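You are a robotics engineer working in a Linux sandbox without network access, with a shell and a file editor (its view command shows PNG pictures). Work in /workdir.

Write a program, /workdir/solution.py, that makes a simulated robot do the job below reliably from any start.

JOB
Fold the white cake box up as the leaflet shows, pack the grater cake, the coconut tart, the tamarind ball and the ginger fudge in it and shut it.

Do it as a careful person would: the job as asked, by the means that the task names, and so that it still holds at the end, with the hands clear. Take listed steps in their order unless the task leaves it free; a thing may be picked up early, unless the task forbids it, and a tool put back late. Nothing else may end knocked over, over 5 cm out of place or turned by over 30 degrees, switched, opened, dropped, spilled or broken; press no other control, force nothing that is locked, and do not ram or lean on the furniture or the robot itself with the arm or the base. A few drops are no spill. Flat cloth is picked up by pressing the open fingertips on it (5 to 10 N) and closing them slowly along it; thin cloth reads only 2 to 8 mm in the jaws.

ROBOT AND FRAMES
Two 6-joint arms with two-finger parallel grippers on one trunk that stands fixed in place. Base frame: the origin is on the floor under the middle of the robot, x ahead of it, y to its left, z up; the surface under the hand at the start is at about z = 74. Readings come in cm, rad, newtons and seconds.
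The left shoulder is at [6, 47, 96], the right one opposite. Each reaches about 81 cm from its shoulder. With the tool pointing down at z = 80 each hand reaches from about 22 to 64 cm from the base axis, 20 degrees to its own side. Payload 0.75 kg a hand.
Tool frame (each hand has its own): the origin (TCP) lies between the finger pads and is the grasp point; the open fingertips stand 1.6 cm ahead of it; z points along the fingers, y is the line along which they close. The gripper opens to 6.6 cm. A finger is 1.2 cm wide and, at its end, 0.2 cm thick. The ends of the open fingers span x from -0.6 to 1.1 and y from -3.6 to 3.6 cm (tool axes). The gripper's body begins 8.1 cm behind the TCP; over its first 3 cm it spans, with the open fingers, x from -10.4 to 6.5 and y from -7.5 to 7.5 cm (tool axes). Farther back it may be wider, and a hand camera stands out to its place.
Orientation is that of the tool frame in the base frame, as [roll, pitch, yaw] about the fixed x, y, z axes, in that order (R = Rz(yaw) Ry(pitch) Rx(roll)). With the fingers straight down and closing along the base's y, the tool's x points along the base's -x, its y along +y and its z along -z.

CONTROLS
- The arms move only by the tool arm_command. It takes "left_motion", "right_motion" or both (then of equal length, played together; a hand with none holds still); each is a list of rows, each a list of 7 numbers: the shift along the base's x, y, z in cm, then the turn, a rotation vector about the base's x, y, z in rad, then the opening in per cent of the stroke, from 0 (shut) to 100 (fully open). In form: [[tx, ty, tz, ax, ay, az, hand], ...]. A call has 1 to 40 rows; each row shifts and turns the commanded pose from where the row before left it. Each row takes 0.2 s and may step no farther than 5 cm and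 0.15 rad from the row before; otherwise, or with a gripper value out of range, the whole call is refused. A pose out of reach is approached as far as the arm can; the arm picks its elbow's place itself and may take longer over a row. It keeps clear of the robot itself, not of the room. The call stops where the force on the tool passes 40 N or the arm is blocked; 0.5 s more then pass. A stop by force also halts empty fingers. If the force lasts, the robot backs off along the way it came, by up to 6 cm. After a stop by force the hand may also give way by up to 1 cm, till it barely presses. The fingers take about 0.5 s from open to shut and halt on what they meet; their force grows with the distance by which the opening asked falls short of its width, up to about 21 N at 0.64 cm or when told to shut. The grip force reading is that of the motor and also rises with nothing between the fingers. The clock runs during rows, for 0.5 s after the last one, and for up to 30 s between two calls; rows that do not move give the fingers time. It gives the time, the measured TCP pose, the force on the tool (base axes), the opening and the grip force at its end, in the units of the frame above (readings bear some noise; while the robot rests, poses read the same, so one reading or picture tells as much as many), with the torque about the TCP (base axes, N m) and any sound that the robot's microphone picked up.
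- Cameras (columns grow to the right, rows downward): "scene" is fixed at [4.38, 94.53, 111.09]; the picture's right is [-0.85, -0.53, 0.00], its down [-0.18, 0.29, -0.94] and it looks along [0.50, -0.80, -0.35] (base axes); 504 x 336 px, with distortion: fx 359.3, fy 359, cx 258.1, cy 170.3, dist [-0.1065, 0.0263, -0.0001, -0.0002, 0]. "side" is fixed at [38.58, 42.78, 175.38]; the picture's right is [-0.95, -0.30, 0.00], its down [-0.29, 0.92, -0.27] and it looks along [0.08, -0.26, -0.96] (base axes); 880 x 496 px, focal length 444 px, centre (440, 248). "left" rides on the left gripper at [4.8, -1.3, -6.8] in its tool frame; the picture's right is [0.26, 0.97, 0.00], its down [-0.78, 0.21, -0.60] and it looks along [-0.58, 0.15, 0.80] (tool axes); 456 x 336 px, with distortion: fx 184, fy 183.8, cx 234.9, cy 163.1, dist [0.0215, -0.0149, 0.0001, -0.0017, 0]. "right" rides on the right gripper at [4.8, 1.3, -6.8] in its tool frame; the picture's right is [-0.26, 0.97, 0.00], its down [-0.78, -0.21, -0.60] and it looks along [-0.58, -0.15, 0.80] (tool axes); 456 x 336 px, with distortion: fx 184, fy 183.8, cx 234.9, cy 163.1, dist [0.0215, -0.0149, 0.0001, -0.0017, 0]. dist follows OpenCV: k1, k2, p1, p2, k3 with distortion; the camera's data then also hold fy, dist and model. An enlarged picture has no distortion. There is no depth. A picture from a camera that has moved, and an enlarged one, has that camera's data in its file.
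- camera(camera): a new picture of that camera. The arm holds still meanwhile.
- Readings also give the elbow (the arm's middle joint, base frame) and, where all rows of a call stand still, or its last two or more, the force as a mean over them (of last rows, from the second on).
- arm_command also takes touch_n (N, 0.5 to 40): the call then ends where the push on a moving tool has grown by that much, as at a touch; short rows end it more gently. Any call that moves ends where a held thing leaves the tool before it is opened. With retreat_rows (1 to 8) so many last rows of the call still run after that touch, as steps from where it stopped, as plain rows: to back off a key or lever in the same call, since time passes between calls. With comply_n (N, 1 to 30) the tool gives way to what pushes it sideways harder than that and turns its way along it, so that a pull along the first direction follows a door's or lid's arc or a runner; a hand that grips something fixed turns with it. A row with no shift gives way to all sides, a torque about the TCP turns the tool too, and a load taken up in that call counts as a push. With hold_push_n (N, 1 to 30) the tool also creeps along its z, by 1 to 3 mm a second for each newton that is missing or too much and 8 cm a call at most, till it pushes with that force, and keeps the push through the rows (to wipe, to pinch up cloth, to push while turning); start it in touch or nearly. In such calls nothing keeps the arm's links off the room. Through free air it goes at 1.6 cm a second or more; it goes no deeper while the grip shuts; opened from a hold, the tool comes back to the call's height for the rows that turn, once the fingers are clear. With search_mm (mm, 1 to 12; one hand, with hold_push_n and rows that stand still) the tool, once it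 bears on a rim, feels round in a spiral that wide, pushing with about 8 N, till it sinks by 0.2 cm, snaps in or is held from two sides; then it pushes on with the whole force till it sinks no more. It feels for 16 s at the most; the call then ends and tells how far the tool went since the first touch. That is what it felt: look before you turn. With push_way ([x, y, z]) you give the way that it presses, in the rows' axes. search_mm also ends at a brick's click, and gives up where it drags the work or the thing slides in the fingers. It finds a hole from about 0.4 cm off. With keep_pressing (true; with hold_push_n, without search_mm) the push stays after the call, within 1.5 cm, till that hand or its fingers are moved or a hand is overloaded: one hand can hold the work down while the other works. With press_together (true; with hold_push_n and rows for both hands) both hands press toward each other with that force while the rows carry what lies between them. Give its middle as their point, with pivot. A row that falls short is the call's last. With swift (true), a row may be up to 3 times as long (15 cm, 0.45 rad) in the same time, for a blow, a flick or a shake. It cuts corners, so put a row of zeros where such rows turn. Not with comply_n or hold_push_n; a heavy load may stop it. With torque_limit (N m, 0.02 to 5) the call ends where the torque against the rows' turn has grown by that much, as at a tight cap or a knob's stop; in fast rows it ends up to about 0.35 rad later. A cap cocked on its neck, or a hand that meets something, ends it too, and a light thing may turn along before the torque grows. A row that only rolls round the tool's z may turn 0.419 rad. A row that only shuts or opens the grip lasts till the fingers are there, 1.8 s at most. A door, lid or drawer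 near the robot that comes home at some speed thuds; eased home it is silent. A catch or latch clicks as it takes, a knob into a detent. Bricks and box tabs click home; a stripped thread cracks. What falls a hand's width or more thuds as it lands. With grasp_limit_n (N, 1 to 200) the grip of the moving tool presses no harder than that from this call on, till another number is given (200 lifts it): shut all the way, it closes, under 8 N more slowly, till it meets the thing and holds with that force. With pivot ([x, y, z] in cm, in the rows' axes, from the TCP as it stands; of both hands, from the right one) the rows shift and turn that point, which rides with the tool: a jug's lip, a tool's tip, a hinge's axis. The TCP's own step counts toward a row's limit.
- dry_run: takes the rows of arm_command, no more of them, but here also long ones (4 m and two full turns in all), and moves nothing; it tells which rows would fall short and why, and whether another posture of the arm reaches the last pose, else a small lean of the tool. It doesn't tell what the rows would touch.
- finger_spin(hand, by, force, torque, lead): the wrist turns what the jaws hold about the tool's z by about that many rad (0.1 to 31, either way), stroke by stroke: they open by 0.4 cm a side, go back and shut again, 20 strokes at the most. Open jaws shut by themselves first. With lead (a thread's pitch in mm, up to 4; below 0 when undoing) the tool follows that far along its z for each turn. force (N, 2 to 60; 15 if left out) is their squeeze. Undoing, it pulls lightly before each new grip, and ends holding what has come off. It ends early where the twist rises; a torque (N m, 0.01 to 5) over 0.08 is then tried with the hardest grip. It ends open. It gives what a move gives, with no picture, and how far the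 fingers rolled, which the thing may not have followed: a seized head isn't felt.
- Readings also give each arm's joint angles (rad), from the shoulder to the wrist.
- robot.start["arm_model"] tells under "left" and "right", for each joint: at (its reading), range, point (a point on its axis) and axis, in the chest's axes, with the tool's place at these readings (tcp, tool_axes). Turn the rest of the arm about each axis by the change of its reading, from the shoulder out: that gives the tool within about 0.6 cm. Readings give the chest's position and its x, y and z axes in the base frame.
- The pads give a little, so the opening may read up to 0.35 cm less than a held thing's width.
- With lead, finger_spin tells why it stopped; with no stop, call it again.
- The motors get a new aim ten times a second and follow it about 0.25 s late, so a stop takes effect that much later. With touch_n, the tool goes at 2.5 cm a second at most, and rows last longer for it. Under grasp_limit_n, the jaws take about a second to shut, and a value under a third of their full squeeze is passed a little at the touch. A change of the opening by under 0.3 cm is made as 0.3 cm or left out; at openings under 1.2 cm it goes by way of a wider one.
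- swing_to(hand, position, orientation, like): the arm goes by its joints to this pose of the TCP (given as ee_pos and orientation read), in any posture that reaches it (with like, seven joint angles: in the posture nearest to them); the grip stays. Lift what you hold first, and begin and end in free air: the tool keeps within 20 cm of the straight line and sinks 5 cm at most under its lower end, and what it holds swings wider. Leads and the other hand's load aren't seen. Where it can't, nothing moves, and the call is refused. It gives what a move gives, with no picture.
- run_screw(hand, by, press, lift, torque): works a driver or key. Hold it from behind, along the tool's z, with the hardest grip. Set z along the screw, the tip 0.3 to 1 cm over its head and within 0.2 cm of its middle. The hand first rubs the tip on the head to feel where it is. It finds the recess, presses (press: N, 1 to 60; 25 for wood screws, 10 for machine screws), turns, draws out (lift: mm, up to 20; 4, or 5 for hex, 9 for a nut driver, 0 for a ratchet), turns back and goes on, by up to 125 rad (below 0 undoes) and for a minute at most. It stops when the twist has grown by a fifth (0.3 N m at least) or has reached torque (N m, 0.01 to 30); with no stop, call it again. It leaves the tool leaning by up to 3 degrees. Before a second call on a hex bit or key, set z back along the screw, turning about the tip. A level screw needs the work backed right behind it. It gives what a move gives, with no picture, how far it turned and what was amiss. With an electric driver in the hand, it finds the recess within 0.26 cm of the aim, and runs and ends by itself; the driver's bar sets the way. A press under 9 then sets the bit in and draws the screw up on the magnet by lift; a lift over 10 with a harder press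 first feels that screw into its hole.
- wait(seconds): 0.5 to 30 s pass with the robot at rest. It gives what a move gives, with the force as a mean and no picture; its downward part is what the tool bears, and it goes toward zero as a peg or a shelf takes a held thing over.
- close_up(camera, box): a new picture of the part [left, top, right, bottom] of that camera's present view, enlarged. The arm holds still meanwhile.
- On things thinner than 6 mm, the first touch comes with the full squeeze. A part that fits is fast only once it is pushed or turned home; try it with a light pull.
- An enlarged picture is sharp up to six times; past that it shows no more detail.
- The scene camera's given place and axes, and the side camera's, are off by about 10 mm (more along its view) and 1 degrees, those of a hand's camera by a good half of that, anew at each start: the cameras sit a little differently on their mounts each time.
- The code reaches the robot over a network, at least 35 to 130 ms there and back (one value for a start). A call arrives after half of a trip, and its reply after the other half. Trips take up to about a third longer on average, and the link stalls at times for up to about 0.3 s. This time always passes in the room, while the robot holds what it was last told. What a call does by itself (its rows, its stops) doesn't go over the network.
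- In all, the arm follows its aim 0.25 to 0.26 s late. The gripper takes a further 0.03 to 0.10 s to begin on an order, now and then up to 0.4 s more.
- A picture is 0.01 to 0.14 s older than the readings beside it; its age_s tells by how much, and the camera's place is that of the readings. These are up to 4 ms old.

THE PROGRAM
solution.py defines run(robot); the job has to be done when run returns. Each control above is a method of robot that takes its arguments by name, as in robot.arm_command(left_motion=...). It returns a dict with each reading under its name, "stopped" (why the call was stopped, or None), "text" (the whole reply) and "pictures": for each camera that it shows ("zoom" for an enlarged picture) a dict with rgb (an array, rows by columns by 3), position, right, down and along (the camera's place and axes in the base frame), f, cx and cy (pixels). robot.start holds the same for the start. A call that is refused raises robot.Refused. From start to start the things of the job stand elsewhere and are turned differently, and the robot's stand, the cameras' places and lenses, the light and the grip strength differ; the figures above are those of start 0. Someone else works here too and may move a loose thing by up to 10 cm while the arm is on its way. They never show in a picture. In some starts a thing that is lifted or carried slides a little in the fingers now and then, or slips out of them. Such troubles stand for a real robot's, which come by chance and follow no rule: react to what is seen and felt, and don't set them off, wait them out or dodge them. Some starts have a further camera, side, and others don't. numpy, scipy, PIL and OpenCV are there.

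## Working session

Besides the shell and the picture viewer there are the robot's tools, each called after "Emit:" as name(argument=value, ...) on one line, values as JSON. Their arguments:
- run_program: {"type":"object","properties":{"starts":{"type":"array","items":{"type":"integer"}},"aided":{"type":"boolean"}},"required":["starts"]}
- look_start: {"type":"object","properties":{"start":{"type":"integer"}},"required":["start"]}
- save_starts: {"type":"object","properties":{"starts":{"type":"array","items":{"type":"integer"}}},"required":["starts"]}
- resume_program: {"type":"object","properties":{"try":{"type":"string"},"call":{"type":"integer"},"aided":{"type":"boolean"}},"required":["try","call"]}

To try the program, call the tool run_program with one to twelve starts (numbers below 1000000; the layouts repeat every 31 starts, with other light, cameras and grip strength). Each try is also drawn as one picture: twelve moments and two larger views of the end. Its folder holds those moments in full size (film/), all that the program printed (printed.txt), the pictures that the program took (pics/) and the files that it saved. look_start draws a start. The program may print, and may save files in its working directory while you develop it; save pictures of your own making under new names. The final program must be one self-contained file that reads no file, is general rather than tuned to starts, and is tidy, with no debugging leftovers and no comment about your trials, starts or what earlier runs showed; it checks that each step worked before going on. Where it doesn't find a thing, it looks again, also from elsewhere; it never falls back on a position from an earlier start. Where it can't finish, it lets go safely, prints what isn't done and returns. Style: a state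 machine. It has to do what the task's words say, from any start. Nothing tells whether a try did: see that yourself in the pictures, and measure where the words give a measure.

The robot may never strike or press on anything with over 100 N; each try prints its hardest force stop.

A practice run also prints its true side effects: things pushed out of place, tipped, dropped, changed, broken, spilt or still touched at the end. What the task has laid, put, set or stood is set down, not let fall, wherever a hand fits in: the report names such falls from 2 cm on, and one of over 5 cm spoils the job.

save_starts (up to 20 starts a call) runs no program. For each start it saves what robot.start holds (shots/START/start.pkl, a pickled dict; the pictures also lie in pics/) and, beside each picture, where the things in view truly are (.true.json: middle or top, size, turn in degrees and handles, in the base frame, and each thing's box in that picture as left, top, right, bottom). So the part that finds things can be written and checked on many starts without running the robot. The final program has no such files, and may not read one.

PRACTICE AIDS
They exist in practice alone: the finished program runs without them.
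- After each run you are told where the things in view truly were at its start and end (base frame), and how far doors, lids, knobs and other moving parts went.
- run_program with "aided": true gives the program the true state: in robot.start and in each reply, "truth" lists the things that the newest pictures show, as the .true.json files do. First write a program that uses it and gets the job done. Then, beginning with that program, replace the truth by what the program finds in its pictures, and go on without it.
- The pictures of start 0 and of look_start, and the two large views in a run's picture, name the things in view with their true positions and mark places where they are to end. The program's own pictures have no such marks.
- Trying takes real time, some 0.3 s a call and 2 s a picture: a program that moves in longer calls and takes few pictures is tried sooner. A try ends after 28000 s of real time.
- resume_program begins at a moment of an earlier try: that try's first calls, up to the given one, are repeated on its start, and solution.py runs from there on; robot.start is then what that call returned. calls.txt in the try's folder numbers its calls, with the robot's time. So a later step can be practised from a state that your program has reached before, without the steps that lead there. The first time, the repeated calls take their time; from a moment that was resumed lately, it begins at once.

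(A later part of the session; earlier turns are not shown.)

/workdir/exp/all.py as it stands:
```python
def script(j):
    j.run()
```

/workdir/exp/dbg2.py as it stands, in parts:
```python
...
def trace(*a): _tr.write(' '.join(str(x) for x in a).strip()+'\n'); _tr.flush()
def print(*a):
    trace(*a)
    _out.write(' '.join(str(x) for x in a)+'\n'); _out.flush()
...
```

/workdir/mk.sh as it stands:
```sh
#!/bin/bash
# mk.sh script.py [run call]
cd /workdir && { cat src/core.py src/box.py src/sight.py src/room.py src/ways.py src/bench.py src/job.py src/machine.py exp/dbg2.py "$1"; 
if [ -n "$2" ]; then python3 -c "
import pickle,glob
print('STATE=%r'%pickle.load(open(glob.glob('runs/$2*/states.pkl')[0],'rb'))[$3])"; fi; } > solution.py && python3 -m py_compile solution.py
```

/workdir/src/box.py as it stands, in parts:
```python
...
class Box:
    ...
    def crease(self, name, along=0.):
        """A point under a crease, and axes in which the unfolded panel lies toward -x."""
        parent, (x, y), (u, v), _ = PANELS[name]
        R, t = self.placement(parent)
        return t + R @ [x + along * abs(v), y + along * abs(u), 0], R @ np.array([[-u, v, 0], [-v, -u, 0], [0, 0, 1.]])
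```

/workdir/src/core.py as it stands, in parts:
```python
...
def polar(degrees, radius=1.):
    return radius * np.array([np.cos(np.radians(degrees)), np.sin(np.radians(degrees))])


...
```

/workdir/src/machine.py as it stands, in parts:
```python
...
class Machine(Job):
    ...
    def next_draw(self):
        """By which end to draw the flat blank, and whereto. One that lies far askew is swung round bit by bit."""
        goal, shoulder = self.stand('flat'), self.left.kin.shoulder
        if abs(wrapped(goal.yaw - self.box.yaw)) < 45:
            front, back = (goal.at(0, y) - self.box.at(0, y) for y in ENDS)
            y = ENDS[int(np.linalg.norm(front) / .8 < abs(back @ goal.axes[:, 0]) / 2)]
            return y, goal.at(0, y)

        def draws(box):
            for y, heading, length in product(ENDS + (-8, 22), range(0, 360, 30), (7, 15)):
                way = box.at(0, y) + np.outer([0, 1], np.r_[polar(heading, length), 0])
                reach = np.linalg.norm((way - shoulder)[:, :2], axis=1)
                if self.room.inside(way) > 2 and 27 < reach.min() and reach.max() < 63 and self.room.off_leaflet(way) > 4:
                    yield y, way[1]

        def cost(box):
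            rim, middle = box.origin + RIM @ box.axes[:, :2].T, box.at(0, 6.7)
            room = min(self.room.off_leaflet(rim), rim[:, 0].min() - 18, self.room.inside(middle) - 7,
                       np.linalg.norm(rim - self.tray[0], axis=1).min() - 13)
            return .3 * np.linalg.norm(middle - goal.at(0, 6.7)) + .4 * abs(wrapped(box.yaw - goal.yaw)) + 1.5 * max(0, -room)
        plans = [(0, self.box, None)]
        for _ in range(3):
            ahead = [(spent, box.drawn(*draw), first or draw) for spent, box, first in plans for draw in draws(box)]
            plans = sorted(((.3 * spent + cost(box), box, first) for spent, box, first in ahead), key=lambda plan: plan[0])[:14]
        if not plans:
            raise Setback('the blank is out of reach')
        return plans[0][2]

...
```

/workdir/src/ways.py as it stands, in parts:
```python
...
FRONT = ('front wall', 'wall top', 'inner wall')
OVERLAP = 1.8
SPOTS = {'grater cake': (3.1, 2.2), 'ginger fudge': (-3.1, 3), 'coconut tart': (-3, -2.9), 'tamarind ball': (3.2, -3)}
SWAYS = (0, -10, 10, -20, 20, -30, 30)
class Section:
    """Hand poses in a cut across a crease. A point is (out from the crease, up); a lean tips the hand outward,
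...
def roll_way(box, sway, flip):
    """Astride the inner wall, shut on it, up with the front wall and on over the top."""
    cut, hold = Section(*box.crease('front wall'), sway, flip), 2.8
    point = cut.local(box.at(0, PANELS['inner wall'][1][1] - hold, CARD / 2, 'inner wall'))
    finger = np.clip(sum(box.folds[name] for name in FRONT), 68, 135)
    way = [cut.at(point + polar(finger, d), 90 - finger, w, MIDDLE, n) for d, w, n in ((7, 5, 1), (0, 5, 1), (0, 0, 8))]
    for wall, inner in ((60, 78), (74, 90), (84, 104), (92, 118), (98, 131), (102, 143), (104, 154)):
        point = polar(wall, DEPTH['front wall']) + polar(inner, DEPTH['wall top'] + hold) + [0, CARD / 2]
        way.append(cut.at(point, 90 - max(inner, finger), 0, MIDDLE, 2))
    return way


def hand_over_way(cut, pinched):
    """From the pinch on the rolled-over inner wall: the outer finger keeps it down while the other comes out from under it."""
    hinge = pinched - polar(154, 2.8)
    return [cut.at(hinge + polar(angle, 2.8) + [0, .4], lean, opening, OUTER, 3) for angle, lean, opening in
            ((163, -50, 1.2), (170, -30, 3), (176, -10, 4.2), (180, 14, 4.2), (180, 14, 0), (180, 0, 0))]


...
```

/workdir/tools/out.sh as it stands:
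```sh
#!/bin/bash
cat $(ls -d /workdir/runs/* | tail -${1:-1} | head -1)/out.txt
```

Emit:
resume_program(try="169_start18", call=342, aided=true)

```text
start 18: the program ran to its end; ended at 557 s after 36 calls; force stops 0; side effects: sweet tray was pushed out of place; picture: runs/176_start18/film.png
truly, at the start (base frame, cm): white cake box middle [52.9, 35.3, 74.1], turned -8.0 degrees; grater cake middle [52.9, 2.2, 75.5], turned -160.0 degrees; white cake box inside top [53.0, 35.5, 74.3], turned -8.0 degrees; coconut tart middle [45.2, 0.1, 75.4], turned -164.0 degrees; tamarind ball middle [55.2, -5.9, 75.7], turned -164.0 degrees; ginger fudge middle [47.5, -8.0, 75.4], turned -84.0 degrees; white cake box left side middle [42.4, 36.8, 74.1], turned to 0.0 degrees (shut 90.0, open 0.0); white cake box left front ear middle [40.9, 25.7, 74.1], turned to -0.0 degrees (shut 90.0, open 0.0); white cake box left back ear middle [44.0, 47.8, 74.1], turned to 0.0 degrees (shut 90.0, open 0.0); white cake box front wall middle [51.4, 24.3, 74.1], turned to -0.0 degrees (shut 90.0, open 0.0); white cake box back wall middle [54.5, 46.3, 74.1], turned to -0.0 degrees (shut 90.0, open 0.0); cooling tray middle [50.2, -2.9, 74.6], turned -164.0 degrees; white cake box wall top middle [51.0, 21.5, 74.1], turned to -0.0 degrees (shut 90.0, open 0.0); white cake box inner wall middle [50.6, 18.8, 74.1], turned to 0.0 degrees (shut 90.0, open 0.0); white cake box left lid wing middle [46.6, 58.5, 74.1], turned to 0.0 degrees (shut 90.0, open 0.0); white cake box right side middle [63.5, 33.8, 74.1], turned to 0.0 degrees (shut 90.0, open 0.0)
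truly, at the end (base frame, cm): white cake box middle [44.8, 22.7, 74.1], turned -12.0 degrees; grater cake middle [58.6, -9.1, 75.5], turned -160.0 degrees; white cake box inside top [44.8, 22.8, 74.3], turned -12.0 degrees; coconut tart middle [51.0, -11.3, 75.4], turned -164.0 degrees; tamarind ball middle [61.0, -17.1, 75.7], turned -164.0 degrees; ginger fudge middle [53.3, -19.3, 75.4], turned -84.0 degrees; white cake box wall top middle [43.1, 14.5, 79.1], turned to 88.7 degrees (shut 90.0, open 0.0); white cake box inner wall middle [43.2, 14.8, 76.6], turned to 90.5 degrees (shut 90.0, open 0.0); white cake box front wall middle [43.1, 14.1, 76.6], turned to 89.4 degrees (shut 90.0, open 0.0); white cake box left front ear middle [38.0, 15.5, 76.6], turned to 89.6 degrees (shut 90.0, open 0.0); white cake box right front ear middle [48.3, 13.4, 76.6], turned to 89.6 degrees (shut 90.0, open 0.0); white cake box left side middle [36.8, 24.3, 76.6], turned to 89.5 degrees (shut 90.0, open 0.0); white cake box right side middle [52.8, 21.0, 76.6], turned to 89.5 degrees (shut 90.0, open 0.0); white cake box left back ear middle [41.2, 32.1, 76.6], turned to 85.6 degrees (shut 90.0, open 0.0); white cake box right back ear middle [51.8, 29.8, 76.6], turned to 87.1 degrees (shut 90.0, open 0.0); white cake box back wall middle [47.0, 33.5, 74.6], turned to 9.4 degrees (shut 90.0, open 0.0)
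truly, parts that move: white cake box left side turns from 90 (shut) to 0 (open) degrees: 0 at the start, 0 to 148.9 on the way, 89.5 at the end; white cake box left front ear turns from 90 (shut) to 0 (open) degrees: -0 at the start, -30.5 to 158.5 on the way, 89.6 at the end; white cake box left back ear turns from 90 (shut) to 0 (open) degrees: 0 at the start, -31 to 158.6 on the way, 85.6 at the end; white cake box front wall turns from 90 (shut) to 0 (open) degrees: -0 at the start, -4.8 to 90.7 on the way, 89.4 at the end; white cake box back wall turns from 90 (shut) to 0 (open) degrees: -0 at the start, -2.9 to 57.2 on the way, 9.4 at the end; white cake box wall top turns from 90 (shut) to 0 (open) degrees: -0 at the start, -6.4 to 98 on the way, 88.7 at the end; white cake box inner wall turns from 90 (shut) to 0 (open) degrees: 0 at the start, -7.2 to 100.7 on the way, 90.5 at the end; white cake box left lid wing turns from 90 (shut) to 0 (open) degrees: 0 at the start, 0 to 0.2 on the way, 0.1 at the end
```

```bash
cd /workdir; tools/out.sh | tail -n +7 | cut -c1-150
```

```text
      350 12r l w0.17 (-0.1 -10.1 8.6) F 11 -9 -3
      351 10rP l w0.17 (0.0 -4.8 6.9) F -9 -1 8
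      352 19r l w0.00 (0.5 -4.0 5.9) F 10 -5 -2
   355 0.87 1.5s (44.3 22.2 -11) d[-0.7  0.1  0.1] 1 fwall=70/71 top=63/69 inner=43/35
      356 16r l w5.48 (0.0 -10.9 3.8) (0.1 -5.6 5.5) F -10 9 4
      357 5r l w3.70 (0.1 -9.3 4.0) (0.1 -5.9 5.3) F -10 8 5
      358 10r STOP l w2.57 (0.1 -8.8 3.4) (0.1 -6.3 3.6) F 3 -2 2
      359 10r l w2.94 (0.1 -9.0 1.5) (0.1 -6.0 1.4) F 1 -2 8
      360 2r l w2.97 (0.0 -8.9 1.0) (0.1 -5.9 1.0) F 4 -4 7
      361 12r l w0.82 (0.0 -8.7 0.8) (0.0 -7.9 1.0) F -7 7 7
      362 12rP l w1.42 (0.3 -9.4 0.9) (0.3 -8.0 0.5) F 7 -5 9
  ! 362 heard: click, click
      363 7r l w3.53 (-0.3 -10.0 7.3) (-0.3 -6.6 6.4) F -1 1 -6
   366 0.92 0.2s (43.9 23.0 -12) d[-0.6  0.1  0. ] 0 fwall=89/90 top=79/83 inner=102/96
366 seat_front t540
      367 18r l w0.00 (0.1 -8.4 12.3) F -12 7 0
   370 0.86 0.2s (43.9 23.0 -12) d[-0.6  0.1  0.1] 0
      371 2r l w0.00 (-0.0 -8.2 11.9) F 13 -8 -1
      l [-102, 0, 0] m0.58
      372 3r l w0.00 (-0.3 -8.0 6.4) F 3 -3 4
      373 2r l w0.00 (0.1 -8.3 6.2) F -10 7 2
      374 28rP l w0.00 (0.7 -8.6 5.1) F -3 2 17
      375 5r l w0.00 (0.2 -8.2 12.6) F -1 0 -5
   378 0.88 0.2s (44.1 22.8 -12) d[-0.7  0.1  0.1] 0 top=77/89 inner=102/90
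END 378
```

```bash
cd /workdir; python3 - <<'E'
def sub(f,a,b,n=1):
    s=open('src/'+f).read(); assert s.count(a)==n,(f,a,s.count(a)); open('src/'+f,'w').write(s.replace(a,b))
sub('ways.py',"OVERLAP = 1.8\n","OVERLAP, HOLD = 1.8, 2.2\n")
sub('ways.py',"cut, hold = Section(*box.crease('front wall'), sway, flip), 2.8","cut = Section(*box.crease('front wall'), sway, flip)")
sub('ways.py',"[1][1] - hold,","[1][1] - HOLD,")
sub('ways.py',"DEPTH['wall top'] + hold)","DEPTH['wall top'] + HOLD)")
sub('ways.py',"polar(154, 2.8)","polar(154, HOLD)")
sub('ways.py',"polar(angle, 2.8) + [0, .4]","polar(angle, HOLD) + [0, .4]")
sub('machine.py',"self.box.yaw)) < 45:","self.box.yaw)) < 36:")
E
./mk.sh exp/all.py
cat > tools/st2.py <<'E'
import glob,re,sys,numpy as np
for r in sorted(glob.glob('/workdir/runs/*'))[-int(sys.argv[1]):]:
    try: L=open(r+'/trace.txt').read().split('\n')
    except: continue
    st=None;o=[]
    for i,l in enumerate(L):
        m=re.match(r'(\d+) (\w+) ?(.*?) ?t\d+$',l)
        if m: st=m[2]
        if st=='roll_front' and ' 16r l w5' in l and 'fwall' in L[i-1]:
            a=[float(x) for x in re.findall(r'=\S+/(-?\d+)',L[i-1])[:3]]; y=float(re.findall(r'\(\S+ (\S+) ',l)[1])
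            if len(a)==3: o.append('r%.1f %s'%(y+8.65+4.91*np.cos(np.radians(a[0]))+.68*np.cos(np.radians(a[0]+a[1])),a))
        if st in('roll_front','seat_front') and 'click' in l: o.append(st[:4]+'-click%d'%l.count('click'))
        if st=='roll_front' and '12rP' in l: o.append('rock')
    print(r[-11:],*o)
E
python3 tools/st2.py 13
```

```text
171_start12 r3.2 [76.0, 67.0, 26.0] rock roll-click2
171_start15 r3.9 [67.0, 68.0, 35.0] rock roll-click2
171_start16 r3.1 [77.0, 71.0, 23.0] rock roll-click2
171_start19 r3.8 [90.0, 54.0, 32.0] rock roll-click2
171_start20 r4.2 [72.0, 67.0, 32.0] rock roll-click2
171_start21 r3.9 [66.0, 78.0, 24.0] rock roll-click2
171_start22 r3.0 [75.0, 70.0, 28.0] rock roll-click2
171_start23 r3.1 [75.0, 62.0, 33.0] rock rock roll-click2
172_start19
173_start19
174_start19
175_start10 r4.3 [79.0, 70.0, 24.0] rock roll-click2
176_start18 r4.1 [71.0, 69.0, 35.0] rock roll-click2
```

Emit:
run_program(starts=[25,27,28,29,30,3,4,5], aided=true)

```text
start 25: the program ran to its end; ended at 1161 s after 725 calls; force stops 2, the hardest at 55 N; side effects: sweet tray was pushed out of place; picture: runs/177_start25/film.png
truly, at the start (base frame, cm): white cake box middle [36.8, 28.4, 74.1], turned -19.0 degrees; grater cake middle [39.7, -7.8, 75.5], turned -45.0 degrees; white cake box inside top [36.9, 28.6, 74.3], turned -19.0 degrees; coconut tart middle [45.0, -13.9, 75.4], turned -49.0 degrees; tamarind ball middle [46.1, -2.3, 75.7], turned -49.0 degrees; ginger fudge middle [51.3, -8.3, 75.4], turned 31.0 degrees; white cake box wall top middle [32.2, 15.3, 74.1], turned to -0.0 degrees (shut 90.0, open 0.0); white cake box inner wall middle [31.3, 12.7, 74.1], turned to 0.0 degrees (shut 90.0, open 0.0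); white cake box front wall middle [33.1, 18.0, 74.1], turned to -0.0 degrees (shut 90.0, open 0.0); white cake box right front ear middle [43.1, 14.3, 74.1], turned to -0.0 degrees (shut 90.0, open 0.0); white cake box left front ear middle [23.1, 21.4, 74.1], turned to -0.0 degrees (shut 90.0, open 0.0); white cake box right side middle [46.8, 24.9, 74.1], turned to 0.0 degrees (shut 90.0, open 0.0); white cake box left side middle [26.8, 32.0, 74.1], turned to 0.0 degrees (shut 90.0, open 0.0); white cake box back wall middle [40.5, 38.9, 74.1], turned to -0.0 degrees (shut 90.0, open 0.0); cooling tray middle [45.5, -8.1, 74.6], turned -49.0 degrees; white cake box right back ear middle [50.5, 35.4, 74.1], turned to 0.0 degrees (shut 90.0, open 0.0)
truly, at the end (base frame, cm): white cake box middle [39.0, 19.9, 74.1], turned -12.0 degrees; grater cake middle [39.9, -13.8, 75.5], turned -45.0 degrees; white cake box inside top [39.1, 20.1, 74.3], turned -12.0 degrees; coconut tart middle [45.1, -19.9, 75.4], turned -49.0 degrees; tamarind ball middle [46.2, -8.3, 75.7], turned -49.0 degrees; ginger fudge middle [51.4, -14.4, 75.4], turned 31.0 degrees; white cake box left lid wing middle [34.1, 43.1, 77.1], turned to 0.2 degrees (shut 90.0, open 0.0); white cake box left back ear middle [35.5, 29.5, 76.6], turned to 82.7 degrees (shut 90.0, open 0.0); cooling tray middle [45.6, -14.1, 74.6], turned -49.0 degrees; white cake box lid middle [43.4, 40.8, 77.0], turned to 12.3 degrees (shut 90.0, open 0.0); white cake box back wall middle [41.3, 30.8, 74.4], turned to 4.8 degrees (shut 90.0, open 0.0); white cake box left side middle [31.1, 21.6, 76.6], turned to 90.9 degrees (shut 90.0, open 0.0); white cake box lid flap middle [45.4, 50.3, 80.0], turned to 0.7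 degrees (shut 90.0, open 0.0); white cake box right back ear middle [46.2, 27.2, 76.7], turned to 85.6 degrees (shut 90.0, open 0.0); white cake box right lid wing middle [52.9, 39.2, 77.1], turned to 0.5 degrees (shut 90.0, open 0.0); white cake box inner wall middle [36.4, 7.4, 79.1], turned to 12.8 degrees (shut 90.0, open 0.0)
truly, parts that move: white cake box wall top turns from 90 (shut) to 0 (open) degrees: -0 at the start, -3.3 to 109.5 on the way, 63.4 at the end; white cake box inner wall turns from 90 (shut) to 0 (open) degrees: 0 at the start, -8.1 to 36.8 on the way, 12.8 at the end; white cake box front wall turns from 90 (shut) to 0 (open) degrees: -0 at the start, -6.4 to 90.8 on the way, 23 at the end; white cake box right front ear turns from 90 (shut) to 0 (open) degrees: -0 at the start, -25.7 to 158.5 on the way, 85.8 at the end; white cake box left front ear turns from 90 (shut) to 0 (open) degrees: -0 at the start, -59.8 to 159.2 on the way, 87.2 at the end; white cake box right side turns from 90 (shut) to 0 (open) degrees: 0 at the start, 0 to 147.2 on the way, 87.8 at the end; white cake box left side turns from 90 (shut) to 0 (open) degrees: 0 at the start, 0 to 157 on the way, 90.9 at the end; white cake box back wall turns from 90 (shut) to 0 (open) degrees: -0 at the start, -2.7 to 55.6 on the way, 4.8 at the end

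start 27: the program ran to its end; ended at 861 s after 556 calls; force stops 0; side effects: sweet tray was pushed out of place; picture: runs/177_start27/film.png
truly, at the start (base frame, cm): white cake box middle [47.6, 32.9, 74.1], turned 6.0 degrees; grater cake middle [52.3, -2.8, 75.5], turned 180.0 degrees; white cake box inside top [47.6, 33.1, 74.3], turned 6.0 degrees; coconut tart middle [44.4, -2.2, 75.4], turned 176.0 degrees; tamarind ball middle [51.7, -11.2, 75.7], turned 176.0 degrees; ginger fudge middle [43.7, -10.6, 75.4], turned -104.0 degrees; cracked valve middle [37.0, -58.0, 75.0], turned -90.0 degrees; new valve middle [45.0, -67.0, 75.0], turned -90.0 degrees; white cake box left side middle [37.0, 31.7, 74.1], turned to 0.0 degrees (shut 90.0, open 0.0); pump piston middle [60.0, -75.0, 81.9], turned -90.0 degrees; white cake box left back ear middle [35.8, 42.7, 74.1], turned to 0.0 degrees (shut 90.0, open 0.0); white cake box left front ear middle [38.3, 20.5, 74.1], turned to -0.0 degrees (shut 90.0, open 0.0); white cake box front wall middle [48.8, 21.8, 74.1], turned to -0.0 degrees (shut 90.0, open 0.0); white cake box back wall middle [46.3, 44.0, 74.1], turned to -0.0 degrees (shut 90.0, open 0.0); pump head plate middle [38.0, -92.0, 74.6], turned -90.0 degrees; white cake box wall top middle [49.2, 19.1, 74.1], turned to -0.0 degrees (shut 90.0, open 0.0)
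truly, at the end (base frame, cm): white cake box middle [41.3, 18.5, 74.1], turned -15.0 degrees; grater cake middle [58.8, -8.4, 75.5], turned -180.0 degrees; white cake box inside top [41.3, 18.7, 74.3], turned -15.0 degrees; coconut tart middle [50.8, -7.9, 75.4], turned 176.0 degrees; tamarind ball middle [58.2, -16.8, 75.7], turned 176.0 degrees; ginger fudge middle [50.3, -16.3, 75.4], turned -104.0 degrees; white cake box left lid wing middle [37.5, 41.9, 77.3], turned to 0.4 degrees (shut 90.0, open 0.0); white cake box left back ear middle [38.0, 28.3, 76.8], turned to 84.1 degrees (shut 90.0, open 0.0); white cake box lid middle [46.7, 39.1, 77.2], turned to 10.1 degrees (shut 90.0, open 0.0); white cake box left side middle [33.2, 20.6, 76.6], turned to 85.4 degrees (shut 90.0, open 0.0); white cake box back wall middle [44.1, 29.3, 74.5], turned to 7.2 degrees (shut 90.0, open 0.0); white cake box lid flap middle [49.1, 48.5, 80.2], turned to 0.7 degrees (shut 90.0, open 0.0); white cake box right back ear middle [48.8, 25.4, 76.8], turned to 84.8 degrees (shut 90.0, open 0.0); cooling tray middle [54.5, -12.3, 74.6], turned 176.0 degrees; white cake box inner wall middle [37.8, 5.3, 79.1], turned to 7.8 degrees (shut 90.0, open 0.0); white cake box right lid wing middle [56.1, 37.0, 77.3], turned to 0.8 degrees (shut 90.0, open 0.0)
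truly, parts that move: white cake box left side turns from 90 (shut) to 0 (open) degrees: 0 at the start, 0 to 148.6 on the way, 85.4 at the end; white cake box left back ear turns from 90 (shut) to 0 (open) degrees: 0 at the start, -30 to 156.1 on the way, 84.1 at the end; white cake box left front ear turns from 90 (shut) to 0 (open) degrees: -0 at the start, -29.4 to 161.6 on the way, 88.1 at the end; white cake box front wall turns from 90 (shut) to 0 (open) degrees: -0 at the start, -5.4 to 91.4 on the way, 22.9 at the end; white cake box back wall turns from 90 (shut) to 0 (open) degrees: -0 at the start, -2.7 to 55.9 on the way, 7.2 at the end; white cake box wall top turns from 90 (shut) to 0 (open) degrees: -0 at the start, -3.1 to 97.1 on the way, 52.2 at the end; white cake box right side turns from 90 (shut) to 0 (open) degrees: 0 at the start, 0 to 146.4 on the way, 86.4 at the end; white cake box inner wall turns from 90 (shut) to 0 (open) degrees: 0 at the start, -9.7 to 40.3 on the way, 7.8 at the end

start 28: the program ran to its end; ended at 950 s after 600 calls; force stops 0; side effects: sweet tray was pushed out of place; picture: runs/177_start28/film.png
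truly, at the start (base frame, cm): white cake box middle [45.6, 29.1, 74.1], turned -19.0 degrees; grater cake middle [45.0, -1.0, 75.5], turned -108.0 degrees; white cake box inside top [45.7, 29.2, 74.3], turned -19.0 degrees; coconut tart middle [42.0, -8.5, 75.4], turned -112.0 degrees; tamarind ball middle [52.8, -4.2, 75.7], turned -112.0 degrees; ginger fudge middle [49.8, -11.6, 75.4], turned -32.0 degrees; cooling tray middle [47.4, -6.3, 74.6], turned -112.0 degrees; white cake box left side middle [35.6, 32.5, 74.1], turned to 0.0 degrees (shut 90.0, open 0.0); white cake box left front ear middle [31.9, 21.9, 74.1], turned to -0.0 degrees (shut 90.0, open 0.0); white cake box front wall middle [42.0, 18.5, 74.1], turned to -0.0 degrees (shut 90.0, open 0.0); white cake box wall top middle [41.1, 15.9, 74.1], turned to -0.0 degrees (shut 90.0, open 0.0); white cake box inner wall middle [40.2, 13.3, 74.1], turned to 0.0 degrees (shut 90.0, open 0.0); white cake box left back ear middle [39.2, 43.0, 74.1], turned to 0.0 degrees (shut 90.0, open 0.0); white cake box back wall middle [49.2, 39.6, 74.1], turned to -0.0 degrees (shut 90.0, open 0.0); white cake box right side middle [55.7, 25.6, 74.1], turned to 0.0 degrees (shut 90.0, open 0.0); white cake box right front ear middle [52.0, 15.0, 74.1], turned to -0.0 degrees (shut 90.0, open 0.0)
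truly, at the end (base frame, cm): white cake box middle [40.0, 19.6, 74.1], turned -12.0 degrees; grater cake middle [49.4, -8.2, 75.5], turned -108.0 degrees; white cake box inside top [40.1, 19.8, 74.3], turned -12.0 degrees; coconut tart middle [46.4, -15.6, 75.4], turned -112.0 degrees; tamarind ball middle [57.2, -11.3, 75.7], turned -112.0 degrees; ginger fudge middle [54.2, -18.7, 75.4], turned -32.0 degrees; white cake box left lid wing middle [35.3, 42.7, 77.4], turned to 0.4 degrees (shut 90.0, open 0.0); white cake box left back ear middle [36.5, 29.2, 76.7], turned to 83.8 degrees (shut 90.0, open 0.0); white cake box lid middle [44.6, 40.4, 77.3], turned to 10.4 degrees (shut 90.0, open 0.0); white cake box back wall middle [42.4, 30.4, 74.5], turned to 7.3 degrees (shut 90.0, open 0.0); white cake box left side middle [32.0, 21.4, 76.6], turned to 88.3 degrees (shut 90.0, open 0.0); white cake box lid flap middle [46.7, 49.8, 80.4], turned to 0.7 degrees (shut 90.0, open 0.0); white cake box right back ear middle [47.2, 26.8, 76.7], turned to 84.9 degrees (shut 90.0, open 0.0); cooling tray middle [51.8, -13.5, 74.6], turned -112.0 degrees; white cake box right lid wing middle [54.1, 38.6, 77.4], turned to 0.5 degrees (shut 90.0, open 0.0); white cake box inner wall middle [37.1, 6.5, 79.2], turned to 10.1 degrees (shut 90.0, open 0.0)
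truly, parts that move: white cake box left side turns from 90 (shut) to 0 (open) degrees: 0 at the start, 0 to 148.9 on the way, 88.3 at the end; white cake box left front ear turns from 90 (shut) to 0 (open) degrees: -0 at the start, -30.4 to 156.4 on the way, 85.9 at the end; white cake box front wall turns from 90 (shut) to 0 (open) degrees: -0 at the start, -2.4 to 90.9 on the way, 23 at the end; white cake box wall top turns from 90 (shut) to 0 (open) degrees: -0 at the start, -6.4 to 102.3 on the way, 55.6 at the end; white cake box inner wall turns from 90 (shut) to 0 (open) degrees: 0 at the start, -7.3 to 37.7 on the way, 10.1 at the end; white cake box left back ear turns from 90 (shut) to 0 (open) degrees: 0 at the start, -30.9 to 157 on the way, 83.8 at the end; white cake box back wall turns from 90 (shut) to 0 (open) degrees: -0 at the start, -2.8 to 57 on the way, 7.3 at the end; white cake box right side turns from 90 (shut) to 0 (open) degrees: 0 at the start, 0 to 148.6 on the way, 88.2 at the end

start 29: the program ran to its end; ended at 1257 s after 753 calls; force stops 1, the hardest at 49 N; side effects: none; picture: runs/177_start29/film.png
truly, at the start (base frame, cm): white cake box middle [51.1, 35.1, 74.1], turned -6.0 degrees; grater cake middle [54.3, -12.4, 75.5], turned 119.0 degrees; white cake box inside top [51.1, 35.3, 74.3], turned -6.0 degrees; coconut tart middle [51.0, -5.2, 75.4], turned 115.0 degrees; tamarind ball middle [46.7, -15.9, 75.7], turned 115.0 degrees; ginger fudge middle [43.4, -8.7, 75.4], turned -165.0 degrees; white cake box left side middle [40.5, 36.2, 74.1], turned to 0.0 degrees (shut 90.0, open 0.0); white cake box left front ear middle [39.4, 25.0, 74.1], turned to -0.0 degrees (shut 90.0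, open 0.0); white cake box front wall middle [49.9, 24.0, 74.1], turned to -0.0 degrees (shut 90.0, open 0.0); white cake box wall top middle [49.6, 21.3, 74.1], turned to -0.0 degrees (shut 90.0, open 0.0); white cake box left back ear middle [41.7, 47.2, 74.1], turned to 0.0 degrees (shut 90.0, open 0.0); white cake box inner wall middle [49.3, 18.5, 74.1], turned to 0.0 degrees (shut 90.0, open 0.0); white cake box back wall middle [52.2, 46.2, 74.1], turned to -0.0 degrees (shut 90.0, open 0.0); white cake box right side middle [61.6, 34.0, 74.1], turned to 0.0 degrees (shut 90.0, open 0.0); white cake box right front ear middle [60.5, 22.8, 74.1], turned to -0.0 degrees (shut 90.0, open 0.0); cooling tray middle [48.9, -10.6, 74.6], turned 115.0 degrees
truly, at the end (base frame, cm): white cake box middle [38.7, 20.6, 74.1], turned -12.0 degrees; grater cake middle [54.3, -12.4, 75.5], turned 119.0 degrees; white cake box inside top [38.7, 20.7, 74.3], turned -12.0 degrees; coconut tart middle [51.0, -5.2, 75.4], turned 115.0 degrees; tamarind ball middle [46.7, -15.9, 75.7], turned 115.0 degrees; ginger fudge middle [43.4, -8.7, 75.4], turned -165.0 degrees; white cake box left lid wing middle [34.0, 43.7, 77.5], turned to 0.3 degrees (shut 90.0, open 0.0); white cake box left back ear middle [35.2, 30.1, 76.7], turned to 84.2 degrees (shut 90.0, open 0.0); white cake box lid middle [43.3, 41.3, 77.4], turned to 10.7 degrees (shut 90.0, open 0.0); white cake box back wall middle [41.1, 31.4, 74.5], turned to 7.8 degrees (shut 90.0, open 0.0); white cake box left side middle [30.7, 22.3, 76.6], turned to 88.7 degrees (shut 90.0, open 0.0); white cake box lid flap middle [45.4, 50.7, 80.7], turned to 0.6 degrees (shut 90.0, open 0.0); cooling tray middle [48.9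, -10.6, 74.6], turned 115.0 degrees; white cake box right back ear middle [45.9, 27.7, 76.7], turned to 85.2 degrees (shut 90.0, open 0.0); white cake box right lid wing middle [52.7, 39.5, 77.5], turned to 0.4 degrees (shut 90.0, open 0.0); white cake box right side middle [46.7, 18.8, 76.6], turned to 88.7 degrees (shut 90.0, open 0.0)
truly, parts that move: white cake box left side turns from 90 (shut) to 0 (open) degrees: 0 at the start, 0 to 150.1 on the way, 88.7 at the end; white cake box left front ear turns from 90 (shut) to 0 (open) degrees: -0 at the start, -35.3 to 157.4 on the way, 86 at the end; white cake box front wall turns from 90 (shut) to 0 (open) degrees: -0 at the start, -2 to 91 on the way, 13.3 at the end; white cake box wall top turns from 90 (shut) to 0 (open) degrees: -0 at the start, -2.4 to 92.3 on the way, 51.4 at the end; white cake box left back ear turns from 90 (shut) to 0 (open) degrees: 0 at the start, -35.8 to 156.1 on the way, 84.2 at the end; white cake box inner wall turns from 90 (shut) to 0 (open) degrees: 0 at the start, -9.3 to 101.5 on the way, 58.4 at the end; white cake box back wall turns from 90 (shut) to 0 (open) degrees: -0 at the start, -2.7 to 55.4 on the way, 7.8 at the end; white cake box right side turns from 90 (shut) to 0 (open) degrees: 0 at the start, 0 to 148.4 on the way, 88.7 at the end

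start 30: the program ran to its end; ended at 809 s after 523 calls; force stops 0; side effects: none; picture: runs/177_start30/film.png
truly, at the start (base frame, cm): white cake box middle [40.9, 25.5, 74.1], turned -13.0 degrees; grater cake middle [49.4, -16.2, 75.5], turned 69.0 degrees; white cake box inside top [40.9, 25.7, 74.3], turned -13.0 degrees; coconut tart middle [52.8, -8.9, 75.4], turned 65.0 degrees; tamarind ball middle [41.8, -12.6, 75.7], turned 65.0 degrees; ginger fudge middle [45.2, -5.3, 75.4], turned 145.0 degrees; cooling tray middle [47.3, -10.7, 74.6], turned 65.0 degrees; white cake box inner wall middle [37.3, 9.3, 74.1], turned to 0.0 degrees (shut 90.0, open 0.0); white cake box left side middle [30.5, 27.8, 74.1], turned to 0.0 degrees (shut 90.0, open 0.0); white cake box back wall middle [43.3, 36.4, 74.1], turned to -0.0 degrees (shut 90.0, open 0.0); white cake box front wall middle [38.5, 14.7, 74.1], turned to -0.0 degrees (shut 90.0, open 0.0); white cake box right side middle [51.2, 23.2, 74.1], turned to 0.0 degrees (shut 90.0, open 0.0); white cake box wall top middle [37.9, 11.9, 74.1], turned to -0.0 degrees (shut 90.0, open 0.0); white cake box left back ear middle [32.9, 38.6, 74.1], turned to 0.0 degrees (shut 90.0, open 0.0); white cake box left front ear middle [28.1, 16.8, 74.1], turned to -0.0 degrees (shut 90.0, open 0.0); white cake box right back ear middle [53.6, 34.0, 74.1], turned to 0.0 degrees (shut 90.0, open 0.0)
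truly, at the end (base frame, cm): white cake box middle [39.8, 19.0, 74.1], turned -15.0 degrees; grater cake middle [53.0, -19.6, 75.5], turned 70.0 degrees; white cake box inside top [39.8, 19.2, 74.3], turned -15.0 degrees; coconut tart middle [56.3, -12.3, 75.4], turned 66.0 degrees; tamarind ball middle [45.4, -16.2, 75.7], turned 66.0 degrees; ginger fudge middle [48.6, -8.9, 75.4], turned 146.0 degrees; white cake box left lid wing middle [36.1, 42.3, 77.4], turned to 0.3 degrees (shut 90.0, open 0.0); white cake box left back ear middle [36.7, 28.8, 76.7], turned to 83.2 degrees (shut 90.0, open 0.0); white cake box lid middle [45.3, 39.5, 77.3], turned to 11.3 degrees (shut 90.0, open 0.0); white cake box back wall middle [42.7, 29.7, 74.5], turned to 7.1 degrees (shut 90.0, open 0.0); white cake box left side middle [31.8, 21.1, 76.6], turned to 87.6 degrees (shut 90.0, open 0.0); white cake box lid flap middle [47.8, 48.8, 80.6], turned to 0.8 degrees (shut 90.0, open 0.0); cooling tray middle [50.8, -14.3, 74.6], turned 66.0 degrees; white cake box right back ear middle [47.3, 25.8, 76.7], turned to 84.7 degrees (shut 90.0, open 0.0); white cake box right lid wing middle [54.7, 37.3, 77.5], turned to 0.7 degrees (shut 90.0, open 0.0); white cake box inner wall middle [36.2, 6.0, 79.1], turned to 11.3 degrees (shut 90.0, open 0.0)
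truly, parts that move: white cake box inner wall turns from 90 (shut) to 0 (open) degrees: 0 at the start, -3.5 to 34.8 on the way, 11.3 at the end; white cake box left side turns from 90 (shut) to 0 (open) degrees: 0 at the start, 0 to 148.4 on the way, 87.6 at the end; white cake box back wall turns from 90 (shut) to 0 (open) degrees: -0 at the start, -2.8 to 57 on the way, 7.1 at the end; white cake box front wall turns from 90 (shut) to 0 (open) degrees: -0 at the start, -4.9 to 90.8 on the way, 22.6 at the end; white cake box right side turns from 90 (shut) to 0 (open) degrees: 0 at the start, 0 to 147.9 on the way, 87.4 at the end; white cake box wall top turns from 90 (shut) to 0 (open) degrees: -0 at the start, -6.8 to 97.1 on the way, 52.6 at the end; white cake box left back ear turns from 90 (shut) to 0 (open) degrees: 0 at the start, -28.7 to 155.2 on the way, 83.2 at the end; white cake box left front ear turns from 90 (shut) to 0 (open) degrees: -0 at the start, -28.1 to 157.9 on the way, 86.1 at the end

start 3: the program ran to its end; ended at 1477 s after 901 calls; force stops 0; side effects: sweet tray was pushed out of place; picture: runs/177_start3/film.png
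truly, at the start (base frame, cm): white cake box middle [51.9, 30.7, 74.1], turned -27.0 degrees; grater cake middle [50.8, 1.3, 75.5], turned -138.0 degrees; white cake box inside top [52.0, 30.8, 74.3], turned -27.0 degrees; coconut tart middle [44.5, -3.6, 75.4], turned -142.0 degrees; tamarind ball middle [56.0, -5.3, 75.7], turned -142.0 degrees; ginger fudge middle [49.7, -10.2, 75.4], turned -62.0 degrees; white cake box left front ear middle [37.4, 25.5, 74.1], turned to -0.0 degrees (shut 90.0, open 0.0); white cake box inner wall middle [44.3, 15.8, 74.1], turned to 0.0 degrees (shut 90.0, open 0.0); white cake box wall top middle [45.6, 18.3, 74.1], turned to -0.0 degrees (shut 90.0, open 0.0); white cake box front wall middle [46.8, 20.8, 74.1], turned to -0.0 degrees (shut 90.0, open 0.0); cooling tray middle [50.2, -4.5, 74.6], turned -142.0 degrees; white cake box left side middle [42.5, 35.5, 74.1], turned to 0.0 degrees (shut 90.0, open 0.0); white cake box right front ear middle [56.2, 15.8, 74.1], turned to -0.0 degrees (shut 90.0, open 0.0); white cake box right side middle [61.4, 25.8, 74.1], turned to 0.0 degrees (shut 90.0, open 0.0); white cake box left back ear middle [47.6, 45.3, 74.1], turned to 0.0 degrees (shut 90.0, open 0.0); white cake box back wall middle [57.0, 40.5, 74.1], turned to -0.0 degrees (shut 90.0, open 0.0)
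truly, at the end (base frame, cm): white cake box middle [39.0, 19.7, 74.1], turned -11.0 degrees; grater cake middle [50.2, -8.4, 75.5], turned -136.0 degrees; white cake box inside top [39.1, 19.8, 74.3], turned -11.0 degrees; coconut tart middle [43.8, -13.5, 75.4], turned -141.0 degrees; tamarind ball middle [55.5, -14.8, 75.7], turned -140.0 degrees; ginger fudge middle [49.3, -19.9, 75.4], turned -60.0 degrees; white cake box left lid wing middle [33.7, 42.7, 77.4], turned to 0.4 degrees (shut 90.0, open 0.0); white cake box left back ear middle [35.3, 29.2, 76.6], turned to 82.8 degrees (shut 90.0, open 0.0); white cake box lid middle [43.0, 40.6, 77.3], turned to 12.0 degrees (shut 90.0, open 0.0); white cake box lid flap middle [44.8, 50.0, 80.5], turned to 0.6 degrees (shut 90.0, open 0.0); white cake box back wall middle [41.1, 30.6, 74.4], turned to 6.5 degrees (shut 90.0, open 0.0); cooling tray middle [49.7, -14.1, 74.6], turned -140.0 degrees; white cake box right back ear middle [46.0, 27.0, 76.7], turned to 85.5 degrees (shut 90.0, open 0.0); white cake box left side middle [31.0, 21.2, 76.6], turned to 89.6 degrees (shut 90.0, open 0.0); white cake box right lid wing middle [52.5, 39.1, 77.4], turned to 0.3 degrees (shut 90.0, open 0.0); white cake box inner wall middle [36.5, 6.6, 78.3], turned to 10.3 degrees (shut 90.0, open 0.0)
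truly, parts that move: white cake box left front ear turns from 90 (shut) to 0 (open) degrees: -0 at the start, -33.5 to 157.1 on the way, 86 at the end; white cake box inner wall turns from 90 (shut) to 0 (open) degrees: 0 at the start, -4 to 34.1 on the way, 10.3 at the end; white cake box wall top turns from 90 (shut) to 0 (open) degrees: -0 at the start, -1.6 to 123.8 on the way, 71.8 at the end; white cake box front wall turns from 90 (shut) to 0 (open) degrees: -0 at the start, -2.9 to 90.8 on the way, 12.6 at the end; white cake box left side turns from 90 (shut) to 0 (open) degrees: 0 at the start, 0 to 149.7 on the way, 89.6 at the end; white cake box right front ear turns from 90 (shut) to 0 (open) degrees: -0 at the start, -27.6 to 158.5 on the way, 86.7 at the end; white cake box right side turns from 90 (shut) to 0 (open) degrees: 0 at the start, 0 to 147.8 on the way, 88.3 at the end; white cake box left back ear turns from 90 (shut) to 0 (open) degrees: 0 at the start, -34 to 156.7 on the way, 82.8 at the end

start 4: the program ran to its end; ended at 748 s after 497 calls; force stops 0; side effects: none; picture: runs/177_start4/film.png
truly, at the start (base frame, cm): white cake box middle [47.5, 29.6, 74.1], turned -20.0 degrees; grater cake middle [51.9, -15.6, 75.5], turned -52.0 degrees; white cake box inside top [47.6, 29.7, 74.3], turned -20.0 degrees; coconut tart middle [56.4, -22.3, 75.4], turned -56.0 degrees; tamarind ball middle [58.9, -10.9, 75.7], turned -56.0 degrees; ginger fudge middle [63.4, -17.5, 75.4], turned 24.0 degrees; white cake box left front ear middle [33.7, 22.7, 74.1], turned to -0.0 degrees (shut 90.0, open 0.0); white cake box front wall middle [43.7, 19.1, 74.1], turned to -0.0 degrees (shut 90.0, open 0.0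); white cake box left side middle [37.5, 33.2, 74.1], turned to 0.0 degrees (shut 90.0, open 0.0); white cake box wall top middle [42.7, 16.5, 74.1], turned to -0.0 degrees (shut 90.0, open 0.0); white cake box inner wall middle [41.7, 13.9, 74.1], turned to 0.0 degrees (shut 90.0, open 0.0); white cake box right front ear middle [53.6, 15.4, 74.1], turned to -0.0 degrees (shut 90.0, open 0.0); white cake box right side middle [57.5, 25.9, 74.1], turned to 0.0 degrees (shut 90.0, open 0.0); white cake box left back ear middle [41.4, 43.6, 74.1], turned to 0.0 degrees (shut 90.0, open 0.0); white cake box back wall middle [51.3, 40.0, 74.1], turned to -0.0 degrees (shut 90.0, open 0.0); white cake box right back ear middle [61.3, 36.3, 74.1], turned to 0.0 degrees (shut 90.0, open 0.0)
truly, at the end (base frame, cm): white cake box middle [41.1, 18.7, 74.1], turned -15.0 degrees; grater cake middle [51.9, -15.6, 75.5], turned -52.0 degrees; white cake box inside top [41.1, 18.9, 74.3], turned -15.0 degrees; coconut tart middle [56.4, -22.3, 75.4], turned -56.0 degrees; tamarind ball middle [58.9, -10.9, 75.7], turned -56.0 degrees; ginger fudge middle [63.4, -17.5, 75.4], turned 24.0 degrees; white cake box left lid wing middle [37.3, 42.0, 77.6], turned to 0.2 degrees (shut 90.0, open 0.0); white cake box left back ear middle [37.9, 28.4, 76.7], turned to 84.1 degrees (shut 90.0, open 0.0); white cake box lid middle [46.5, 39.2, 77.5], turned to 10.5 degrees (shut 90.0, open 0.0); white cake box lid flap middle [48.9, 48.5, 80.8], turned to 0.7 degrees (shut 90.0, open 0.0); white cake box back wall middle [43.9, 29.4, 74.5], turned to 8.5 degrees (shut 90.0, open 0.0); white cake box left side middle [33.1, 20.8, 76.6], turned to 87.0 degrees (shut 90.0, open 0.0);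 white cake box right back ear middle [48.6, 25.6, 76.7], turned to 85.3 degrees (shut 90.0, open 0.0); white cake box inner wall middle [37.6, 5.7, 79.2], turned to 10.5 degrees (shut 90.0, open 0.0); white cake box right lid wing middle [55.8, 37.1, 77.7], turned to 0.7 degrees (shut 90.0, open 0.0); cooling tray middle [57.6, -16.6, 74.6], turned -56.0 degrees
truly, parts that move: white cake box left front ear turns from 90 (shut) to 0 (open) degrees: -0 at the start, -27.7 to 158.7 on the way, 86.2 at the end; white cake box front wall turns from 90 (shut) to 0 (open) degrees: -0 at the start, -6.2 to 91.3 on the way, 23.1 at the end; white cake box left side turns from 90 (shut) to 0 (open) degrees: 0 at the start, 0 to 147.9 on the way, 87 at the end; white cake box wall top turns from 90 (shut) to 0 (open) degrees: -0 at the start, -4 to 96.9 on the way, 52.4 at the end; white cake box inner wall turns from 90 (shut) to 0 (open) degrees: 0 at the start, -3.1 to 31.3 on the way, 10.5 at the end; white cake box right front ear turns from 90 (shut) to 0 (open) degrees: -0 at the start, -22.7 to 155.3 on the way, 84.5 at the end; white cake box right side turns from 90 (shut) to 0 (open) degrees: 0 at the start, 0 to 146.1 on the way, 86.8 at the end; white cake box left back ear turns from 90 (shut) to 0 (open) degrees: 0 at the start, -27.8 to 156.8 on the way, 84.1 at the end

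start 5: the program ran to its end; ended at 359 s after 306 calls; force stops 0; side effects: none; picture: runs/177_start5/film.png
truly, at the start (base frame, cm): white cake box middle [53.5, 33.5, 74.1], turned 160.0 degrees; grater cake middle [57.3, -8.4, 75.5], turned -126.0 degrees; white cake box inside top [53.5, 33.3, 74.3], turned 160.0 degrees; coconut tart middle [52.2, -14.6, 75.4], turned -130.0 degrees; tamarind ball middle [63.7, -13.8, 75.7], turned -130.0 degrees; ginger fudge middle [58.6, -20.0, 75.4], turned -50.0 degrees; cracked valve middle [37.0, -63.0, 75.0], turned -90.0 degrees; new valve middle [45.0, -72.0, 75.0], turned -90.0 degrees; white cake box right lid wing middle [37.0, 16.0, 74.1], turned to 0.0 degrees (shut 90.0, open 0.0); white cake box right back ear middle [39.8, 26.7, 74.1], turned to 0.0 degrees (shut 90.0, open 0.0); white cake box lid middle [46.1, 13.1, 74.1], turned to 0.0 degrees (shut 90.0, open 0.0); white cake box lid flap middle [42.7, 3.5, 74.1], turned to 0.0 degrees (shut 90.0, open 0.0); pump piston middle [60.0, -80.0, 81.9], turned -90.0 degrees; white cake box back wall middle [49.7, 23.0, 74.1], turned to -0.0 degrees (shut 90.0, open 0.0); pump head plate middle [38.0, -97.0, 74.6], turned -90.0 degrees; white cake box right side middle [43.5, 37.1, 74.1], turned to 0.0 degrees (shut 90.0, open 0.0)
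truly, at the end (base frame, cm): white cake box middle [36.3, 20.6, 74.2], turned 39.0 degrees; grater cake middle [56.3, -9.8, 75.5], turned -128.0 degrees; white cake box inside top [36.2, 20.7, 74.3], turned 39.0 degrees; coconut tart middle [51.1, -15.8, 75.4], turned -132.0 degrees; tamarind ball middle [62.6, -15.3, 75.7], turned -131.0 degrees; ginger fudge middle [57.3, -21.3, 75.4], turned -52.0 degrees; white cake box right back ear middle [37.6, 35.9, 74.2], turned to 0.2 degrees (shut 90.0, open 0.0); white cake box right lid wing middle [29.9, 43.8, 74.2], turned to 0.4 degrees (shut 90.0, open 0.0); white cake box back wall middle [29.3, 29.3, 74.2], turned to 0.1 degrees (shut 90.0, open 0.0); white cake box lid middle [22.6, 37.5, 74.1], turned to -0.1 degrees (shut 90.0, open 0.0); white cake box right side middle [44.5, 27.3, 74.2], turned to 0.3 degrees (shut 90.0, open 0.0); cooling tray middle [56.8, -15.6, 74.6], turned -132.0 degrees; white cake box left back ear middle [21.1, 22.5, 74.2], turned to 0.0 degrees (shut 90.0, open 0.0); white cake box left lid wing middle [15.0, 31.7, 74.2], turned to 0.5 degrees (shut 90.0, open 0.0); white cake box lid flap middle [16.2, 45.4, 74.2], turned to 0.4 degrees (shut 90.0, open 0.0); white cake box left front ear middle [35.1, 5.2, 74.2], turned to 0.1 degrees (shut 90.0, open 0.0)
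truly, parts that move: white cake box right lid wing turns from 90 (shut) to 0 (open) degrees: 0 at the start, 0 to 0.4 on the way, 0.4 at the end; white cake box right back ear turns from 90 (shut) to 0 (open) degrees: 0 at the start, 0 to 0.3 on the way, 0.2 at the end; white cake box lid turns from 90 (shut) to 0 (open) degrees: 0 at the start, -0.1 to 0.1 on the way, -0.1 at the end; white cake box lid flap turns from 90 (shut) to 0 (open) degrees: 0 at the start, 0 to 0.4 on the way, 0.4 at the end; white cake box back wall turns from 90 (shut) to 0 (open) degrees: -0 at the start, -0.1 to 0.1 on the way, 0.1 at the end; white cake box right side turns from 90 (shut) to 0 (open) degrees: 0 at the start, 0 to 0.3 on the way, 0.3 at the end; white cake box left lid wing turns from 90 (shut) to 0 (open) degrees: 0 at the start, 0 to 0.5 on the way, 0.5 at the end; white cake box left back ear turns from 90 (shut) to 0 (open) degrees: 0 at the start, 0 to 0.1 on the way, 0 at the end
```

```bash
cd /workdir; python3 tools/rep.py 8;  python3 tools/st2.py 8
```

```text
177_start25 sv tray pl pl pl 92:lid=17/17 tf 150:Sr=87/88 179:Sl=94/92 208:El=86/86 225:Er=89/88 soft c 276:FEr=92/87 303:FEl=91/87 333:lf=51/47 358:roll=44/39 387:roll=50/50 [roll_front: stopped in row 3 (left hand): the force on the tool passed its limit at 55 N (the readings are fro] c 425:roll=51/? [roll_front: stopped in row 3 (left hand): the force on the tool passed its limit at 55 N (the readings are fro] c 462:roll=88/12 seat c 534:lf=38/23 560:roll=25/23 c 601:lf=31/23 626:roll=89/12 seat c 696:lf=32/23 722:roll [Gave up at roll_front: the box is not folded, the sweets are not all packed, the lid is not shut.]
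177_start27 sv tray pl pl 75:lid=15/16 tf 132:Sr=87/87 159:Sl=45/48 186:Sl=86/88 208:El=85/86 225:Er=87/86 soft c 276:FEr=87/86 305:FEl=92/89 334:lf=46/47 359:roll=90/12 seat c 429:lf=25/23 453:lf 478:lf 503:lf 528:lf 553:lf [Gave up at lift_front: the box is not folded, the sweets are not all packed, the lid is not shut.]
177_start28 sv tray pl pl 74:lid=16/16 tf 130:Sr=89/88 158:Sl=89/89 185:El=86/86 201:Er=88/87 soft c 252:FEr=86/87 281:FEl=87/86 310:lf=49/46 335:roll=91/12 seat c 404:lf=30/23 429:lf=30/23 453:lf=30/23 478:roll=92/12 seat c 548:lf=29/23 572:lf 597:lf [Gave up at lift_front: the box is not folded, the sweets are not all packed, the lid is not shut.]
177_start29 sv pl pl 59:lid=16/17 tf 116:Sr=88/88 145:Sl=89/89 174:El=86/86 191:Er=87/87 soft c 244:FEr=89/88 274:FEl=89/87 303:lf=50/47 329:roll=55/52 [roll_front: stopped in row 3 (left hand): the force on the tool passed its limit at 49 N (the readings are fro] c 365:roll=42/36 c 407:roll=90/12 seat c 477:lf=42/14 502:roll=91/9 seat c 576:lf=48/13 600:roll=59/13 629:lf=39/12 653:roll=91/14 seat c 725:lf=62/13 750:roll [Gave up at roll_front: the box is not folded, the sweets are not all packed, the lid is not shut.]
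177_start3 sv tray pl pl 76:lid=16/17 tf 132:Sr=87/88 159:Sl=90/89 186:El=89/86 204:Er=89/89 soft c 255:FEr=87/87 284:FEl=89/87 312:lf=49/46 338:roll=90/12 seat c 407:lf=38/23 431:roll=89/12 seat c 504:lf=48/23 528:roll=91/23 seat c 602:lf=49/22 628:roll=91/23 seat c 702:lf=50/22 729:roll=91/12 seat c 801:lf=53/22 825:roll=91/21 seat c 898:lf [Gave up at lift_front: the box is not folded, the sweets are not all packed, the lid is not shut.]
177_start30 sv tray pl pl 74:lid=16/17 tf 130:Sr=87/88 158:Sl=89/88 185:El=85/86 202:Er=87/87 soft c 252:FEr=88/87 281:FEl=89/87 308:lf=49/47 332:roll=92/12 seat c 401:lf=26/23 425:lf 449:lf 473:lf 497:lf 521:lf [Gave up at lift_front: the box is not folded, the sweets are not all packed, the lid is not shut.]
177_start4 sv pl pl 59:lid=16/17 tf 120:Sr=87/87 148:Sl=89/88 175:El=86/86 192:Er=89/88 soft c 242:FEr=85/85 272:FEl=89/87 301:lf=50/47 325:roll=94/12 c 368:lf=28/23 392:lf 417:lf 443:lf 468:lf 494:lf [Gave up at lift_front: the box is not folded, the sweets are not all packed, the lid is not shut.]
177_start5 sv tray pl pl pl pl pl pl pl pl pl pl pl pl pl pl pl [place_blank: the left hand did not get through] pl [place_blank: the left hand did not get to its pose] pl [place_blank: the left hand did not get to its pose] pl [place_blank: the left hand did not get to its pose] pl [place_blank: the left hand did not get to its pose] pl [place_blank: the left hand did not get to its pose] pl [Gave up at place_blank: the box is not folded, the sweets are not all packed, the lid is not shut.]
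177_start25 r4.9 [54.0, 81.0, 31.0] rock rock rock r2.5 [41.0, 95.0, 24.0] r3.0 [24.0, 104.0, 24.0] rock rock rock r2.7 [4.0, 110.0, 23.0] rock rock rock r0.2 [9.0, 67.0, 13.0] rock rock rock
177_start27 r4.5 [61.0, 62.0, 23.0] rock rock rock
177_start28 r-0.2 [12.0, 52.0, 22.0] rock rock rock r0.1 [13.0, 64.0, 12.0] rock rock rock
177_start29 r4.3 [52.0, 90.0, 21.0] r0.2 [14.0, 38.0, 37.0] rock rock rock r-0.2 [0.0, 25.0, 61.0] rock rock rock r3.3 [7.0, 71.0, 70.0] rock rock rock r9.2 [13.0, 52.0, 58.0] rock rock rock r3.5 [8.0, 66.0, 76.0] rock rock rock
/177_start3 r-0.6 [8.0, 55.0, 20.0] rock rock rock r0.9 [0.0, 76.0, 15.0] rock rock rock r2.7 [3.0, 116.0, 21.0] rock rock rock r3.0 [4.0, 117.0, 20.0] rock rock rock r3.9 [2.0, 124.0, 21.0] rock rock rock r3.0 [6.0, 120.0, 19.0] rock rock rock
177_start30 r-0.1 [8.0, 52.0, 24.0] rock rock rock
/177_start4 r-0.0 [12.0, 52.0, 22.0] rock rock rock
/177_start5
```

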